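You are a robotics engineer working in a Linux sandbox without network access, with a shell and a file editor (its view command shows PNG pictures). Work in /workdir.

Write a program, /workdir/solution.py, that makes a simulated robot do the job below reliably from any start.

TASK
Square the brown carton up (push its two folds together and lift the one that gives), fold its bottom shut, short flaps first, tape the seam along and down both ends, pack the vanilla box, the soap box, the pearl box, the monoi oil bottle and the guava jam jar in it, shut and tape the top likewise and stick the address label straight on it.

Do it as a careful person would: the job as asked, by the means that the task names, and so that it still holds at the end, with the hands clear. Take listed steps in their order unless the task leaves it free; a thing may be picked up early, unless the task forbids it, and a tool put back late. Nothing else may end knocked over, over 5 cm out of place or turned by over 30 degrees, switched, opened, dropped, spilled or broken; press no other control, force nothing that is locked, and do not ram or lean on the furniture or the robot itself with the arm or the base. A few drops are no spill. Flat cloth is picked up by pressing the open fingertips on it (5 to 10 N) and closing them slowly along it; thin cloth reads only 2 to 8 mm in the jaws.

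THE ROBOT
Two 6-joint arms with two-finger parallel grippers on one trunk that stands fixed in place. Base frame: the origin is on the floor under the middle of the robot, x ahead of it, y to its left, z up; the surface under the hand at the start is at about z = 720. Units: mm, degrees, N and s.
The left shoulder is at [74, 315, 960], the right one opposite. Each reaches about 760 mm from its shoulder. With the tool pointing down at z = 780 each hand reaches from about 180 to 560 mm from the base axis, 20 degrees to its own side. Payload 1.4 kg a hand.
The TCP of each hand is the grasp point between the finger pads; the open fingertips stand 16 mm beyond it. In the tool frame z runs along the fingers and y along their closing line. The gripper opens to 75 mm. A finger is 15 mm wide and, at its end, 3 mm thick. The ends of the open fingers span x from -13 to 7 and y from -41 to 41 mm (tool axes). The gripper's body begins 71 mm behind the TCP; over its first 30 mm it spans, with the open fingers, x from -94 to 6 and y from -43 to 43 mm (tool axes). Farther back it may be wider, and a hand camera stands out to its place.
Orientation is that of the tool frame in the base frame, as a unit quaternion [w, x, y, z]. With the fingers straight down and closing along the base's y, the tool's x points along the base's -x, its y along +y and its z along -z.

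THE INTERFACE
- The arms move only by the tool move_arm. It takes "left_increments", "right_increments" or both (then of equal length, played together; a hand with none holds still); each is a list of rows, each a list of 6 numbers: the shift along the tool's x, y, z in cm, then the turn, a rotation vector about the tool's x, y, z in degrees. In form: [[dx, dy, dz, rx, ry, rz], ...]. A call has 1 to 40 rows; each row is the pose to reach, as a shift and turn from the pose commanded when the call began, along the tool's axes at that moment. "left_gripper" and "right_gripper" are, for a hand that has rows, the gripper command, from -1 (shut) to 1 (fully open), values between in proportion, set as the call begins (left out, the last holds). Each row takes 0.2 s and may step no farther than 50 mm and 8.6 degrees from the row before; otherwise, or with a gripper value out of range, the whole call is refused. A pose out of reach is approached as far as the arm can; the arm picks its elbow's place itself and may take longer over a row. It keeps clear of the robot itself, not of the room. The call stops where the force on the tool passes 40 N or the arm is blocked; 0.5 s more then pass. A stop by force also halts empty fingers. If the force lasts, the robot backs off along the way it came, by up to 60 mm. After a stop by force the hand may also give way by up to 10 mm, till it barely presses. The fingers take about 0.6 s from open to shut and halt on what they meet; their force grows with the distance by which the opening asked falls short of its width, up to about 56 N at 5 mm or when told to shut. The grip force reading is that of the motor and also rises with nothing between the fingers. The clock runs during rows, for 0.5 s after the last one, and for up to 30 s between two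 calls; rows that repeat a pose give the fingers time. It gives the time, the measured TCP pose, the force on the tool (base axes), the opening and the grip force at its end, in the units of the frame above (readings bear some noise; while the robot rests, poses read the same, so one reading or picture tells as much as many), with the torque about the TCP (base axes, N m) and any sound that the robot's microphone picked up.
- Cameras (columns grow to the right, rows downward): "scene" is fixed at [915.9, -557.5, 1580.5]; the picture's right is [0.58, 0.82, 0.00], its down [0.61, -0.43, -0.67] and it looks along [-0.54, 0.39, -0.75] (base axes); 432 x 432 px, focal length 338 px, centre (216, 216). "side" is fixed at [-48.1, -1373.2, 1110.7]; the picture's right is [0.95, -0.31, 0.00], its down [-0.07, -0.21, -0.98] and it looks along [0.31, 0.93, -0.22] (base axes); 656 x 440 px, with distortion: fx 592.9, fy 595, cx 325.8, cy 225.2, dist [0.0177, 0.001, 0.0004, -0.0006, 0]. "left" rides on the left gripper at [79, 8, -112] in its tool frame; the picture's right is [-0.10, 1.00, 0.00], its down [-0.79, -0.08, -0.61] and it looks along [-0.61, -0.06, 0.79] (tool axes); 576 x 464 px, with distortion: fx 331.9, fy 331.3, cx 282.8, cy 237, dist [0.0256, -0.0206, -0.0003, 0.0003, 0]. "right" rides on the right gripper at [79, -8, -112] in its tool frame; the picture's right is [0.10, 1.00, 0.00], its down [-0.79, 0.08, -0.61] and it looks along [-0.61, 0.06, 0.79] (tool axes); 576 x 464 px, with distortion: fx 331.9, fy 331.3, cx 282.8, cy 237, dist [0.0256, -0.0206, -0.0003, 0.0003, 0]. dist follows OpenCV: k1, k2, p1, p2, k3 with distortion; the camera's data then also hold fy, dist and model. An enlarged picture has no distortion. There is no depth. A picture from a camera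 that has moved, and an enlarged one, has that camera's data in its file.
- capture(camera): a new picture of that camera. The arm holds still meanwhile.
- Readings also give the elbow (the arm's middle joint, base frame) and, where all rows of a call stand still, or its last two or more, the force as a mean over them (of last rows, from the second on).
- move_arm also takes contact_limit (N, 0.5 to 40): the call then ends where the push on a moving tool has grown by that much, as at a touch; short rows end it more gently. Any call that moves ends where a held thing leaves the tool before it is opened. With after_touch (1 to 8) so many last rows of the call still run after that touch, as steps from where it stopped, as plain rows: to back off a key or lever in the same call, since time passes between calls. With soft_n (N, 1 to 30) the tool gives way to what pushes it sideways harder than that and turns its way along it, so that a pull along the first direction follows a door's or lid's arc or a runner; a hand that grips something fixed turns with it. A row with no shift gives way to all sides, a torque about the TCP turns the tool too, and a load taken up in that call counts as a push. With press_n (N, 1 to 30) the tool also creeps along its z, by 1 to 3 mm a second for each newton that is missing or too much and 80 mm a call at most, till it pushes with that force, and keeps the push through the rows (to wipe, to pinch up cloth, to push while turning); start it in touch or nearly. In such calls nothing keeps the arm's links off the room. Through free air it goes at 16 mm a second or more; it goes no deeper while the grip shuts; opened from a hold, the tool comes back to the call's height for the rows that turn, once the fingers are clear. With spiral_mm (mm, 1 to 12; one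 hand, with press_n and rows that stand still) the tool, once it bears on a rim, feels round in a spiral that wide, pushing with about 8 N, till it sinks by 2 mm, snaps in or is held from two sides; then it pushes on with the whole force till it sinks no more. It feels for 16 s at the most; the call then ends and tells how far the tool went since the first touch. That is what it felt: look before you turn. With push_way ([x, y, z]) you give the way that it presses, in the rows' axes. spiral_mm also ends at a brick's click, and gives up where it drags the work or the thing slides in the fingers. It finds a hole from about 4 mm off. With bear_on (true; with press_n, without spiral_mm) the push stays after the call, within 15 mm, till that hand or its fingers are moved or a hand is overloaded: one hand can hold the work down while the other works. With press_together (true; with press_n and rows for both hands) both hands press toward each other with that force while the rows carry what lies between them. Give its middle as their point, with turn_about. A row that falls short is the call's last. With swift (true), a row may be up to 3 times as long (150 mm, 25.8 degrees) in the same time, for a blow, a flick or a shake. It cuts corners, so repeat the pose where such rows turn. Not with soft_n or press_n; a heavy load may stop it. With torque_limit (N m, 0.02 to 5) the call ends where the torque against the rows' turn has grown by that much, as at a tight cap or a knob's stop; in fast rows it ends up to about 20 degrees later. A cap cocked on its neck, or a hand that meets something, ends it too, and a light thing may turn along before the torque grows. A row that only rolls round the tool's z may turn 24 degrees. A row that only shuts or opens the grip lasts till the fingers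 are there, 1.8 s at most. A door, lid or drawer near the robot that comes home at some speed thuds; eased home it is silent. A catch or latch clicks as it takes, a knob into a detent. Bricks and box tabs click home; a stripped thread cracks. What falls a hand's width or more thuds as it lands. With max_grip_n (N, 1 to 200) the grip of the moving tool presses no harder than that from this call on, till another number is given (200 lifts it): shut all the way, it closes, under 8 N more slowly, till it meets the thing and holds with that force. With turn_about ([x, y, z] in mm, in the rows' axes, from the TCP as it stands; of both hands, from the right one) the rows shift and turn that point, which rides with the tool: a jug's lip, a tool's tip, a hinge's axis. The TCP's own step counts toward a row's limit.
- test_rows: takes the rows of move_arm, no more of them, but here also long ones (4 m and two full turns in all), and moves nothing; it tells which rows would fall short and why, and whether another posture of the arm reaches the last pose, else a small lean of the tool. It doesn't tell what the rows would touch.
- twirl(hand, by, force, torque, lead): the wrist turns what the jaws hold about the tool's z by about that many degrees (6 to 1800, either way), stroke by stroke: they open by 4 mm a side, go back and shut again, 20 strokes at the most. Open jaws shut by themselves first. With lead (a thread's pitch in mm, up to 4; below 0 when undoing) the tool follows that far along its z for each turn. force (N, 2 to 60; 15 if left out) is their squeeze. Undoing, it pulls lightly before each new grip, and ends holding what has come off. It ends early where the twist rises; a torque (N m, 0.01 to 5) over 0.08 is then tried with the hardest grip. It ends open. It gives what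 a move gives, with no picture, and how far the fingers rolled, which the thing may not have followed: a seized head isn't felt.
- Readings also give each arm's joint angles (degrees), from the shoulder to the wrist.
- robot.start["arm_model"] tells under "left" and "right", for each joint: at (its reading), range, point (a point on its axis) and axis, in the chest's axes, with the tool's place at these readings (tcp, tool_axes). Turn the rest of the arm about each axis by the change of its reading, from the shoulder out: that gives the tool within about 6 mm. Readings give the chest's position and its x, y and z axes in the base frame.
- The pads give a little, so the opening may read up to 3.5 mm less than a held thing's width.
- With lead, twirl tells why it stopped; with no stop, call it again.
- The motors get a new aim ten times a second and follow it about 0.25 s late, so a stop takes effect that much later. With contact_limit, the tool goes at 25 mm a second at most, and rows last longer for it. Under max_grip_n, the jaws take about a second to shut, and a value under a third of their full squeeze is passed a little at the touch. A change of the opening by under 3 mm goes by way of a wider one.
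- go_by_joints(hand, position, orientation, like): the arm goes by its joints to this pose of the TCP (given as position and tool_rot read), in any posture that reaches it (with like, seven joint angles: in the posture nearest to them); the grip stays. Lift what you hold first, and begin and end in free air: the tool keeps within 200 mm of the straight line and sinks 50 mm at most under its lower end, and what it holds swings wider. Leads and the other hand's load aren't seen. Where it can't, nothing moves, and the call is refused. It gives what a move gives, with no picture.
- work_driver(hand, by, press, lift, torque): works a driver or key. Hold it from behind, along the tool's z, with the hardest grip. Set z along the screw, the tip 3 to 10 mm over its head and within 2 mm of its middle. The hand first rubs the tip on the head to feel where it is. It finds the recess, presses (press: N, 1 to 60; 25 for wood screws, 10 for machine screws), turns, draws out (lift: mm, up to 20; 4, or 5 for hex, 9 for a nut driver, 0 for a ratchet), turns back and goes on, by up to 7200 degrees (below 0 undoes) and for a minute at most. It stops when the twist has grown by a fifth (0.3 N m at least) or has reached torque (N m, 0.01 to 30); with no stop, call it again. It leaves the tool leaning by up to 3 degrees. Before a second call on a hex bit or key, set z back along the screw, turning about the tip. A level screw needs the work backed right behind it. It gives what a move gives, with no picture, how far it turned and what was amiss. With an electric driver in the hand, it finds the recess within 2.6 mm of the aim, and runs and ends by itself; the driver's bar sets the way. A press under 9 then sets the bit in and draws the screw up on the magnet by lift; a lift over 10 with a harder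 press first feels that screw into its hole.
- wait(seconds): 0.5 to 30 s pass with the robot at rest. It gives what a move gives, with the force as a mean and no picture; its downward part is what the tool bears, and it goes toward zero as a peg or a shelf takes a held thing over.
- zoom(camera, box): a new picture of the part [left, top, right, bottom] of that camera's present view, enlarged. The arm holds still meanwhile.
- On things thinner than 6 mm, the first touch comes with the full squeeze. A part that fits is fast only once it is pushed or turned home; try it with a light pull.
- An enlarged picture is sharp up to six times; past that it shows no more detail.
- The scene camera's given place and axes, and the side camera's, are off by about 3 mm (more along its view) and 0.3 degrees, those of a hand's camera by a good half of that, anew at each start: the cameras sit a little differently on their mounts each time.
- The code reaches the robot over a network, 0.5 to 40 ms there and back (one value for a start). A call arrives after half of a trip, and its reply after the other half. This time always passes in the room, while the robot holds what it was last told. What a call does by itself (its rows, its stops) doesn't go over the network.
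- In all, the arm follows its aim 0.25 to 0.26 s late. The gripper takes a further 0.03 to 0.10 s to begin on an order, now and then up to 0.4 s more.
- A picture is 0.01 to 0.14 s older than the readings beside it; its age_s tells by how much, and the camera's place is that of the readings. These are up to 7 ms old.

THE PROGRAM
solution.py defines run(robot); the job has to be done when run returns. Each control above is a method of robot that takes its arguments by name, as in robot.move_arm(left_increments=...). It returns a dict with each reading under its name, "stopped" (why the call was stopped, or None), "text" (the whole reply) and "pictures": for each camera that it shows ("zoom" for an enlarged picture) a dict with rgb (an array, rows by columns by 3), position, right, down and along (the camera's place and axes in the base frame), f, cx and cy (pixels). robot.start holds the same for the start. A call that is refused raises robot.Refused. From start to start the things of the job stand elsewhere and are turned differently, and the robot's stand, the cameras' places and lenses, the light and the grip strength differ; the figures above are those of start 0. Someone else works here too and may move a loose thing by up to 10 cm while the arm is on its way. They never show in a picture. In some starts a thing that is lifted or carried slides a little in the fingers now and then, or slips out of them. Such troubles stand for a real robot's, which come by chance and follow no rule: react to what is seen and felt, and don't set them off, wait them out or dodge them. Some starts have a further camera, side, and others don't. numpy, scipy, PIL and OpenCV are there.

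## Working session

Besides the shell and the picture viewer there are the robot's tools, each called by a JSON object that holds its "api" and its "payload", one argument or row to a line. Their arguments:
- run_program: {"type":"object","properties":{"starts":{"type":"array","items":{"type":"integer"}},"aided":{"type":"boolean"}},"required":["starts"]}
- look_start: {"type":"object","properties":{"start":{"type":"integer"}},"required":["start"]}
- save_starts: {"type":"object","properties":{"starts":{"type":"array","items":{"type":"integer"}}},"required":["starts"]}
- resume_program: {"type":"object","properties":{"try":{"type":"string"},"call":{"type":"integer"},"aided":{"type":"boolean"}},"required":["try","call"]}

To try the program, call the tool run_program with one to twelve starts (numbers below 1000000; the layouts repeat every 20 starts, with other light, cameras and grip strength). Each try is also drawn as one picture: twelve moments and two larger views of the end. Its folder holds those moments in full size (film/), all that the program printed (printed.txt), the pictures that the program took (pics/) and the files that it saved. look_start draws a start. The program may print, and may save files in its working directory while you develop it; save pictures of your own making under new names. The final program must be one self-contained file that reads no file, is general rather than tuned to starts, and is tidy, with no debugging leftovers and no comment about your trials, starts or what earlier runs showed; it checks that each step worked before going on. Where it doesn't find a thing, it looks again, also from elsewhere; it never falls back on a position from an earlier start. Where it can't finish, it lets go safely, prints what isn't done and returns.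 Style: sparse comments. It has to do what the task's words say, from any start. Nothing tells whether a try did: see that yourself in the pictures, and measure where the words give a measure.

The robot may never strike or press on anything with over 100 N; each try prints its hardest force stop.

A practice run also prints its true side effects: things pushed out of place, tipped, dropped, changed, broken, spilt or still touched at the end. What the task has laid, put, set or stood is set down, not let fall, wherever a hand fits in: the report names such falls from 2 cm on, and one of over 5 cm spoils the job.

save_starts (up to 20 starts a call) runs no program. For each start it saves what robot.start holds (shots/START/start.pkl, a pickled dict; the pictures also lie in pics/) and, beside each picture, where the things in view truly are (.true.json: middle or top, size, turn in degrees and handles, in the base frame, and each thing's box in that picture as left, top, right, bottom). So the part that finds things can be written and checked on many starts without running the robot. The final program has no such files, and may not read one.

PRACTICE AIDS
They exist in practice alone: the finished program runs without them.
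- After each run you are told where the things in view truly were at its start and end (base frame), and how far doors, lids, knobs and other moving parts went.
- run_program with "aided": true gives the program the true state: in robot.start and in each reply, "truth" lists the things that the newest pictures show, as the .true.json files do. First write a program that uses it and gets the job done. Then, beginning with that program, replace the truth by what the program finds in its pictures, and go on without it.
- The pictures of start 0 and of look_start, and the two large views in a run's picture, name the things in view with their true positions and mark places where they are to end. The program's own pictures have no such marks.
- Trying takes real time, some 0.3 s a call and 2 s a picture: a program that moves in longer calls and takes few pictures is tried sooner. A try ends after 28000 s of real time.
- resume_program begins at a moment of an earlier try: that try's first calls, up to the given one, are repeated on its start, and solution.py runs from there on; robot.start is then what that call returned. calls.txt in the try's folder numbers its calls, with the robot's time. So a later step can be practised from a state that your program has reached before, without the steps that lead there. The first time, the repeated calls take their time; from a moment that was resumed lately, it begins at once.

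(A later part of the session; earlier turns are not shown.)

```bash
cd /workdir; wc -l src/*.py; ls runs 2>/dev/null | tail; ls
```

```text
    68 src/body.py
     1 src/cal_dev.py
   148 src/carton.py
   178 src/core.py
    84 src/dev.py
    10 src/exp.py
   108 src/eyes.py
   359 src/fold.py
     3 src/job.py
   276 src/motion.py
   224 src/pack.py
   211 src/see.py
   169 src/tape.py
   137 src/things.py
   191 src/work.py
  2167 total
042_start18
042_start3
042_start8
043_start0
044_start0
045_start0
046_start0
047_start0
048_start0
049_start0
__pycache__
b.sh
l.sh
old
pics
runs
shots
solution.py
src
start0
tools
view
```

```bash
cd /workdir; cat src/core.py src/body.py
```

```text
"""Squares, folds, tapes, packs, closes and labels a carton with two soft arms."""
import itertools
import re

import cv2
import numpy as np
from scipy.ndimage import gaussian_filter1d, map_coordinates
from scipy.spatial.transform import Rotation

X, Y, Z = np.eye(3)
TABLE = 720.0
SIGN = {"left": 1.0, "right": -1.0}
OTHER = {"left": "right", "right": "left"}


class Trouble(Exception):
    pass


# Geometry. A pose is (point, axes); most functions also take stacks of them.

def vec(*a):
    return np.array(a, float)


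def unit(v):
    return v / (np.linalg.norm(v, axis=-1, keepdims=True) + 1e-12)


def wrap(degrees, period=360):
    return (degrees + period / 2) % period - period / 2


def heading(v):
    return np.degrees(np.arctan2(v[1], v[0]))


def spin(k, degrees):
    a = np.radians(degrees)
    i, j = (k + 1) % 3, (k + 2) % 3
    R = np.zeros(np.shape(a) + (3, 3))
    R[..., k, k] = 1
    R[..., i, i] = R[..., j, j] = np.cos(a)
    R[..., j, i] = np.sin(a)
    R[..., i, j] = -R[..., j, i]
    return R


def rx(degrees):
    return spin(0, degrees)


def ry(degrees):
    return spin(1, degrees)


def rz(degrees):
    return spin(2, degrees)


def rotvec(R):
    return np.degrees(Rotation.from_matrix(R).as_rotvec())


def from_rotvec(v):
    return Rotation.from_rotvec(np.radians(v)).as_matrix()


def down(yaw=0.0, pitch=0.0):
    """Fingers down, then pitched forward and turned about the vertical."""
    return rz(yaw) @ ry(180 - pitch)


def leaning(way, lean):
    """The turn that swings fingers which point down toward the heading way."""
    return rz(way) @ ry(-lean) @ rz(-way)


TIP = vec(-3, 0, 16)


def tip(p, R, at=TIP):
    """The pose that puts this point of the tool at p."""
    return p - R @ at, R


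def touching(p, R, normal):
    """The pose in which the shut fingertips touch, at p, a face with this normal."""
    return tip(p, R, TIP - vec(10, 3, 0) * np.tanh(6 * normal @ R))


def shifted(pose, by):
    return pose[0] + by, pose[1]


def backed(pose, by):
    return pose[0] - by * pose[1][:, 2], pose[1]


def relative(pose, other):
    """The other pose, in the axes of the first."""
    return pose[1].T @ (other[0] - pose[0]), pose[1].T @ other[1]


def carrying(hold, p, R, at=0 * X):
    """The pose of the tool that gives a held thing the axes R and puts its point at on p."""
    return tip(p, R @ hold[1].T, hold[0] + hold[1] @ at)


def between(a, b, u):
    return a[0] + (b[0] - a[0]) * u, from_rotvec(rotvec(b[1] @ a[1].T) * u) @ a[1]


def apart(a, b):
    return np.linalg.norm(a[0] - b[0]), np.linalg.norm(rotvec(b[1] @ a[1].T))


def stack(poses):
    return np.array([p for p, _ in poses]), np.array([R for _, R in poses])


def pose_of(reply, side):
    w, x, y, z = reply[side + "_tool_rot"]
    return np.array(reply[side + "_position"], float), Rotation.from_quat([x, y, z, w]).as_matrix()


# The arms

LIMITS = np.array([[-148, 173], [-88, 118], [2, 175], [-88, 88], [2, 178], [-118, 118]], float)
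WRIST = vec(44, 0, 166.3)
MOUNT = np.array([[0, 0, 1], [0, 1, 0], [-1, 0, 0]], float)


def base(side):
    return vec(60, 300 * SIGN[side], 960)


def joints(side, p, R):
    """Joint angles for a TCP pose, and how much farther the arm could stretch."""
    s = SIGN[side]
    w = p - R @ WRIST - base(side)
    yaw = np.degrees(np.arctan2(w[..., 1], w[..., 0]))
    Ra = rz(-yaw) @ R
    swing = np.degrees(np.arcsin(np.clip(Ra[..., 1, 2], -1, 1)))
    pitch = wrap(np.degrees(np.arctan2(-Ra[..., 2, 2], Ra[..., 0, 2])) - 90) + 90
    Rw = rz(-swing) @ ry(-pitch) @ Ra
    roll = np.degrees(np.arctan2(Rw[..., 2, 1], Rw[..., 1, 1]))
    r = np.hypot(w[..., 0], w[..., 1]) - 20 - 74 * np.cos(np.radians(pitch))
    h = w[..., 2] + 74 * np.sin(np.radians(pitch))
    a, b, d = 264.0, np.hypot(245, 60), np.hypot(r, h)
    spare = a + b - 1 - d
    d = np.clip(d, 20, a + b - 1e-6)
    shoulder = np.degrees(np.arctan2(r, h) - np.arccos(np.clip((a * a + d * d - b * b) / (2 * a * d), -1, 1)))
    elbow = 180 - np.degrees(np.arccos(np.clip((a * a + b * b - d * d) / (2 * a * b), -1, 1)) - np.arctan2(60, 245))
    q = np.stack([-s * yaw, shoulder, elbow, pitch - shoulder - elbow + 90, 90 + s * swing, -s * roll], -1)
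    return q, spare


def forward(side, q):
    """TCP pose at these joint angles, and the points along the arm."""
    s = SIGN[side]
    R = rz(-s * q[..., 0])
    points = [base(side) + R @ vec(20, 0, 0)]
    for angle, link in ((q[..., 1], vec(0, 0, 264)), (q[..., 2] - 90, vec(245, 0, 60)), (q[..., 3], vec(74, 0, 0))):
        R = R @ ry(angle)
        points.append(points[-1] + R @ link)
    R = R @ rz(s * (q[..., 4] - 90)) @ rx(-s * q[..., 5]) @ MOUNT
    return points[-1] + R @ WRIST, R, points


def jacobian(side, q):
    """Columns: shift (mm) and turn (degrees) of the TCP for one degree of each joint."""
    s = SIGN[side]
    p, R, pts = forward(side, q)
    bend = rz(-s * q[0]) @ Y
    axes = np.array([-s * Z, bend, bend, bend, s * np.cross(unit(pts[3] - pts[2]), bend), -s * R[:, 2]])
    origins = np.array([base(side), pts[0], pts[1], pts[2], pts[3], pts[3]])
    return np.hstack([np.cross(axes, p - origins) * np.pi / 180, axes]).T


# Shapes for keeping clear: balls (x, y, z, radius) for the robot, blocks (centre, axes, half size) for the rest

def beads(a, b, r, r2=None):
    r2 = r if r2 is None else r2
    n = int(np.linalg.norm(np.subtract(b, a)) / (0.55 * (r + r2))) + 2
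    return np.linspace(np.r_[a, r], np.r_[b, r2], n)


PALM = np.vstack([beads((x, -29, -85), (x, 29, -85), 15) for x in (-80, -55, -30, -8)]
                 + [beads((-44, 0, -115), (-44, 0, -170), 31), beads((10, 0, -92), (70, 0, -115), 9), [[85, 0, -122, 21]]])
FINGER = np.vstack([beads((3, 2, 12), (-3, 14, -58), 4, 13), beads((-10, 2, 12), (-50, 8, -35), 4, 9),
                    beads((-50, 8, -35), (-85, 14, -58), 9, 13), beads((-15, 6, -15), (-40, 14, -58), 7, 13)])


def hand_balls(width):
    finger = FINGER + [0, width / 2, 0, 0]
    return np.vstack([PALM, finger, finger * [1, -1, 1, 1]])


def placed(balls, p, R):
    centres = np.einsum("...ij,nj->...ni", R, balls[:, :3]) + p[..., None, :]
    return np.concatenate([centres, np.broadcast_to(balls[:, 3:], centres.shape[:-1] + (1,))], -1)


def link_balls(side, q):
    _, _, (shoulder, elbow, wrist, swivel) = forward(side, q)
    bend = rz(-SIGN[side] * q[..., 0]) @ Y
    knee = elbow + rz(-SIGN[side] * q[..., 0]) @ ry(q[..., 1] + q[..., 2] - 90) @ Z * 60
    motor = swivel + 62 * np.cross(unit(swivel - wrist), bend)
    rods = []
    for a, b, r, n in ((shoulder, elbow, 48, 6), (knee, wrist, 44, 7), (wrist, motor, 38, 4), (swivel, motor, 36, 2)):
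        centres = a[..., None, :] + np.linspace(0, 1, n)[:, None] * (b - a)[..., None, :]
        rods.append(np.concatenate([centres, np.full(centres.shape[:-1] + (1,), r)], -1))
    return np.concatenate(rods, -2)


def gap(a, b):
    """The least gap between two sets of balls, for each pose of a stack."""
    p, q = a[..., :3], b[..., :3]
    square = (p * p).sum(-1)[..., :, None] + (q * q).sum(-1)[..., None, :] - 2 * p @ np.swapaxes(q, -1, -2)
    return (np.sqrt(np.maximum(square, 0)) - a[..., :, None, 3] - b[..., None, :, 3]).min((-1, -2))


def block_gap(balls, blocks):
    """The least gap between balls and blocks, for each pose of a stack."""
    centre, R, half = (np.array(part) for part in zip(*blocks))
    points = balls[..., :3].reshape(-1, 3)
    x, y, z = (abs(points @ R[:, :, k].T - (centre * R[:, :, k]).sum(1)) - half[:, k] for k in range(3))
    d = np.sqrt(sum(np.maximum(v, 0) ** 2 for v in (x, y, z))) + np.minimum(np.maximum(np.maximum(x, y), z), 0)
    return (d.min(1).reshape(balls.shape[:-1]) - balls[..., 3]).min(-1)


CORNERS = np.array(list(itertools.product((-1, 1), repeat=3)), float)


def corners(block):
    centre, R, half = block
    return centre + (CORNERS * half) @ R.T


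def block_balls(block, r):
    """Balls that fill a block."""
    centre, R, half = block
    r = min(r, half.min())
    grid = np.array(list(itertools.product(*(np.linspace(r - h, h - r, int(1.4 * (h - r) / r + 1.9)) for h in half))))
    return np.column_stack([centre + grid @ R.T, np.full(len(grid), r * 1.15)])
```

```bash
cd /workdir; cat src/motion.py
```

```text
# Moving

FRICTION = vec(0.18, 0.55, 0.58, 0.55, 0.55, 0.3)
STIFFNESS = vec(80, 80, 80, 10, 10, 10) * np.pi / 180
BACKLASH = 0.08
NOTHING = np.zeros((0, 4))


def each(value, side):
    return value[side] if isinstance(value, dict) else value


def true_pose(side, q, lag, cal):
    """cal: six joint offsets, the shift and tilt of the arm's base, and the shift and turn of the camera on its mount."""
    p, R, _ = forward(side, q + cal[:6] - BACKLASH * lag)
    tilt = rx(cal[9]) @ ry(cal[10])
    return (p - base(side)) @ tilt.T + base(side) + cal[6:9], tilt @ R


class Arm:
    """One arm: its calibration, what it was last told and where it truly is."""

    def __init__(self, side, reply):
        self.side = side
        self.cal = np.zeros(17)
        self.lag = np.zeros(6)
        self.bias = np.zeros(6)
        self.load = self.push = self.hold = None
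        self.held = NOTHING
        self.read(reply)
        self.told = pose_of(reply, side)
        self.aim = self.pose

    def read(self, reply):
        self.q = joints(self.side, *pose_of(reply, self.side))[0]
        self.width = reply[self.side + "_gripper_width"]
        self.force = np.array(reply[self.side + "_wrist_force"])

    @property
    def pose(self):
        return true_pose(self.side, self.q, self.lag, self.cal)

    def joints(self, p, R):
        tilt = rx(self.cal[9]) @ ry(self.cal[10])
        q, spare = joints(self.side, (p - base(self.side) - self.cal[6:9]) @ tilt + base(self.side), tilt.T @ R)
        return q - self.cal[:6], spare

    def motor(self, p, R):
        return self.joints(p, R)[0]

    def margin(self, p, R):
        """The least distance from a limit, in degrees; negative out of reach."""
        q, spare = self.joints(p, R)
        return np.minimum(spare / 2, np.minimum(q - LIMITS[:, 0], LIMITS[:, 1] - q).min(-1))

    def balls(self, pose=None, width=None, held=NOTHING):
        p, R = pose or self.pose
        hand = np.vstack([hand_balls(self.width if width is None else width), self.held, held])
        return np.concatenate([link_balls(self.side, joints(self.side, p, R)[0]), placed(hand, p, R)], -2)

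    def give(self, q, R):
        """How far the soft joints must be led to bear the load and to push; each is (force, point of the tool)."""
        J, lead = jacobian(self.side, q), np.zeros(6)
        for force, point in filter(None, (self.load, self.push)):
            lead += (J[:3].T @ force * 180 / np.pi + J[3:].T @ np.cross(R @ point, force)) / 1000 / STIFFNESS
        return lead

    def order(self, p, R):
        q = self.motor(p, R)
        self.lag = np.clip(self.lag + (q - self.motor(*self.aim)) / 0.2, -1, 1)
        self.aim = (p, R)
        q = q + (FRICTION + BACKLASH) * self.lag + self.bias + self.give(q, R)
        return forward(self.side, np.clip(q, LIMITS[:, 0] + 0.3, LIMITS[:, 1] - 0.3))[:2]


class Mover:
    """Moves the arms to true poses and keeps them clear of what is known to stand about."""

    def __init__(self, robot):
        self.robot = robot
        self.arm = {side: Arm(side, robot.start) for side in SIGN}
        self.left, self.right = self.arm["left"], self.arm["right"]
        self.blocks = {"robot": [(vec(10, 0, 870), np.eye(3), vec(140, 450, 22)), (vec(0, 0, 1200), np.eye(3), vec(40, 40, 400))]}
        self.heard = []
        self.dice = np.random.default_rng(0)

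    def take(self, reply):
        for arm in self.arm.values():
            arm.read(reply)
        self.heard += re.findall(r"heard: *(.*)", reply["text"])
        return reply

    def wait(self, seconds):
        self.take(self.robot.wait(seconds=seconds))

    def send(self, orders, grip, options):
        """Plays commanded poses; False if the robot stopped short of their end."""
        poses = {side: [self.arm[side].told] + list(path) for side, path in orders.items()}
        fine = {side: [] for side in poses}
        for k in range(len(next(iter(orders.values())))):
            n = int(np.ceil(max(max(d / 48, a / 8.3, 1) for d, a in (apart(p[k], p[k + 1]) for p in poses.values()))))
            for side, p in poses.items():
                fine[side] += [between(p[k], p[k + 1], (i + 1) / n) for i in range(n)]
        for first in range(0, len(next(iter(fine.values()))), 40):
            args = dict(options)
            for side, path in fine.items():
                arm = self.arm[side]
                p0, R0 = arm.told
                args[side + "_increments"] = [np.r_[R0.T @ (p - p0) / 10, rotvec(R0.T @ R)].tolist() for p, R in path[first:first + 40]]
                arm.told = path[first:first + 40][-1]
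                if side in grip:
                    args[side + "_gripper"] = float(np.clip(grip[side] / 37.5 - 1, -1, 1))
            reply = self.take(self.robot.move_arm(**args))
            lost = [side for side in fine if reply["stopped"] or side + " hand out of reach" in reply["text"]]
            for side in lost:
                self.arm[side].told = pose_of(reply, side)
            if "held thing left" in (reply["stopped"] or ""):
                row = re.search(r"in row (\d+)", reply["text"])
                done = first + (int(row.group(1)) - 1 if row else 0)
                return self.send({side: path[min(done, len(path) - 1):] for side, path in fine.items()}, grip, options)
            if lost:
                for side in lost:
                    self.arm[side].aim, self.arm[side].bias = self.arm[side].pose, np.zeros(6)
                return False
        return True

    def move(self, left=None, right=None, speed=150, turn=35, grip=None, hold=0, **options):
        """Takes the tools through their waypoints, in step with each other."""
        paths = {side: [self.arm[side].aim] + (path if isinstance(path, list) else [path])
                 for side, path in (("left", left), ("right", right)) if path is not None}
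        longest = max(map(len, paths.values()))
        paths = {side: path + path[-1:] * (longest - len(path)) for side, path in paths.items()}
        times = np.cumsum([0] + [max(max(d / speed, a / turn, 1e-4) for d, a in (apart(p[k], p[k + 1]) for p in paths.values()))
                                 for k in range(longest - 1)])
        orders = {side: [] for side in paths}
        for t in np.linspace(0, times[-1], int(np.ceil(times[-1] / 0.2)) + 1)[1:]:
            k = min(np.searchsorted(times, t - 1e-9), longest - 1) - 1
            for side, path in paths.items():
                orders[side].append(self.arm[side].order(*between(path[k], path[k + 1], (t - times[k]) / (times[k + 1] - times[k]))))
        return self.send({side: rows + rows[-1:] * hold for side, rows in orders.items()}, grip or {}, options)

    def go(self, side, path, width=None, **options):
        return self.move(**{side: path}, grip=None if width is None else {side: width}, **options)

    def grip(self, side, width, force=200):
        self.send({side: [self.arm[side].told] * 4}, {side: width}, {"max_grip_n": force})
        return self.arm[side].width

    def settle(self, *sides, tol=1.5):
        """Takes out what is left between the aim and the pose reached; for free air only."""
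        for _ in range(2):
            todo = {}
            for side in sides:
                arm = self.arm[side]
                d, a = apart(arm.pose, arm.aim)
                if d > tol or a > tol / 2:
                    miss = arm.motor(*arm.aim) + BACKLASH * arm.lag - arm.q
                    arm.bias = np.clip(arm.bias + miss, -6, 6)
                    arm.lag = np.where(abs(miss) > 0.1, np.sign(miss), arm.lag)
                    todo[side] = arm.aim
            if todo:
                self.move(**todo)

    def relax(self, *sides):
        for side in sides or SIGN:
            self.arm[side].push = None

    def clearance(self, balls, skip=(), also=()):
        """An arm's gap to the table and to the things about, for each pose; the upper arm is left out."""
        balls = balls[..., 6:, :]
        body = balls[..., :13 + len(PALM), :] if "table" in skip else balls
        return np.minimum((body[..., 2] - body[..., 3]).min(-1) - TABLE, self.distance(balls, skip, also))

    def distance(self, balls, skip=(), also=()):
        return block_gap(balls, [block for name, blocks in self.blocks.items() if name not in skip for block in blocks] + list(also))

    def room(self, paths, width=0, skip=("carton", "table"), alone=False, also=(), held=NOTHING):
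        """How well the poses suit, in mm: the least of reach, clearance and the gap between the arms."""
        poses = {side: stack(path) for side, path in paths.items()}
        least = min(2.5 * self.arm[side].margin(*pose).min() for side, pose in poses.items())
        if least < -10:
            return least - 30
        balls = {side: self.arm[side].balls(pose, each(width, side), held if side == list(paths)[-1] else NOTHING) for side, pose in poses.items()}
        for some in balls.values():
            least = min(least, self.clearance(some, skip, also).min())
        if not alone:
            pair = [balls[side] if side in balls else self.arm[side].balls() for side in SIGN]
            least = min(least, gap(*pair).min() - 30)
        return least

    def choose(self, score, *ranges, enough=12, cost=None):
        """The best of all combinations, and its room: room counts up to enough, less the cost.

        A score may yield several rooms, the quick ones first; the least counts. Options early in their ranges cost less.
        """
        cost = cost or (lambda *option: 0.4 * sum(list(values).index(value) for values, value in zip(ranges, option)))
        best, chosen = -np.inf, None
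        for option in sorted(itertools.product(*ranges), key=lambda option: cost(*option)):
            price, room = cost(*option), np.inf
            if enough - price <= best:
                break
            rooms = score(*option)
            for part in [rooms] if np.isscalar(rooms) else rooms:
                room = min(room, part)
                if room - price <= best:
                    break
            else:
                best, chosen = min(room, enough) - price, (option, room)
        return chosen

    def way(self, side, goal, width, skip):
        """Poses of a free way to the goal, straight in the joints between up to two turning points."""
        arm, other = self.arm[side], self.arm[OTHER[side]].balls()
        a, b = joints(side, *arm.aim)[0], joints(side, *goal)[0]

        def sample(vias, n=7):
            nodes = np.vstack([a, vias, b])
            return np.vstack([np.linspace(nodes[k], nodes[k + 1], n + 1)[1:] for k in range(3)])

        def cost(vias):
            q = np.vstack([a, sample(vias)])
            p, R, _ = forward(side, q)
            balls = arm.balls((p, R), width)
            free = np.minimum(self.clearance(balls, skip), gap(balls[:, ::2], other[::2]) - 35)
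            steps = np.linalg.norm(np.diff(p, axis=0), axis=1) + 1.5 * np.linalg.norm(np.diff(q, axis=0), axis=1)
            run = np.r_[0, np.cumsum(steps)]
            need = np.minimum(32, np.minimum(free[0] + 0.15 * run, free[-1] + 0.15 * (run[-1] - run)))
            short = np.maximum(need - free, 0).max() + np.maximum(3 - arm.margin(p, R)[1:-1], 0).max()
            return 40 * short + run[-1] + 3 * max(steps.max() - 90, 0), short

        def raised(pose, up):
            lean = leaning(heading(pose[0] - base(side)), up / 8)
            return joints(side, pose[0] + up * Z, lean @ pose[1])[0]

        best = np.array([a + (b - a) / 3, b + (a - b) / 3])
        value, short = cost(best)
        if short > 1:
            tries = [np.array([raised(arm.aim, u), raised(goal, v)]) for u in (10, 70, 140, 220) for v in (10, 70, 140, 220)]
            for k in range(240):
                if k >= len(tries) and short < 1 and k > 40:
                    break
                vias = tries[k] if k < len(tries) else best + self.dice.normal(size=(2, 6)) * self.dice.choice([4, 10, 22])
                vias = np.clip(vias, LIMITS[:, 0] + 6, LIMITS[:, 1] - 12)
                found = cost(vias)
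                if found[0] < value:
                    best, (value, short) = vias, found
        return list(zip(*forward(side, sample(best))[:2]))[:-1] + [goal]

    def travel(self, side, goal, width=None, skip=(), speed=230, turn=45):
        arm = self.arm[side]
        arm.push, arm.bias = None, np.zeros(6)
        for _ in range(3):
            path = self.way(side, goal, max(arm.width, width or 0), skip)
            if self.go(side, path, width, speed=speed, turn=turn):
                return
            self.go(side, shifted(arm.aim, vec(-15, 25 * SIGN[side], 25)))
        raise Trouble("the %s arm found no free way" % side)

    def arrive(self, goals, width=None):
        """Brings one hand or both to their goals, with the other arm out of the way."""
        def clear(side):
            return gap(self.arm[side].balls(goals[side], each(width, side)), self.arm[OTHER[side]].balls())

        order = sorted(goals, key=clear, reverse=True)
        if clear(order[0]) < 90 and not self.arm[OTHER[order[0]]].push:
            self.home(OTHER[order[0]])
        for side in order:
            self.travel(side, goals[side], each(width, side))

    def home(self, *sides):
        for side in sorted(sides or SIGN, key=lambda s: -self.arm[s].aim[0][1] * SIGN[s]):
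            goal = vec(235, 480 * SIGN[side], 1010), down(-25 * SIGN[side], 10)
            if apart(self.arm[side].aim, goal)[0] > 20:
                self.travel(side, goal)
```

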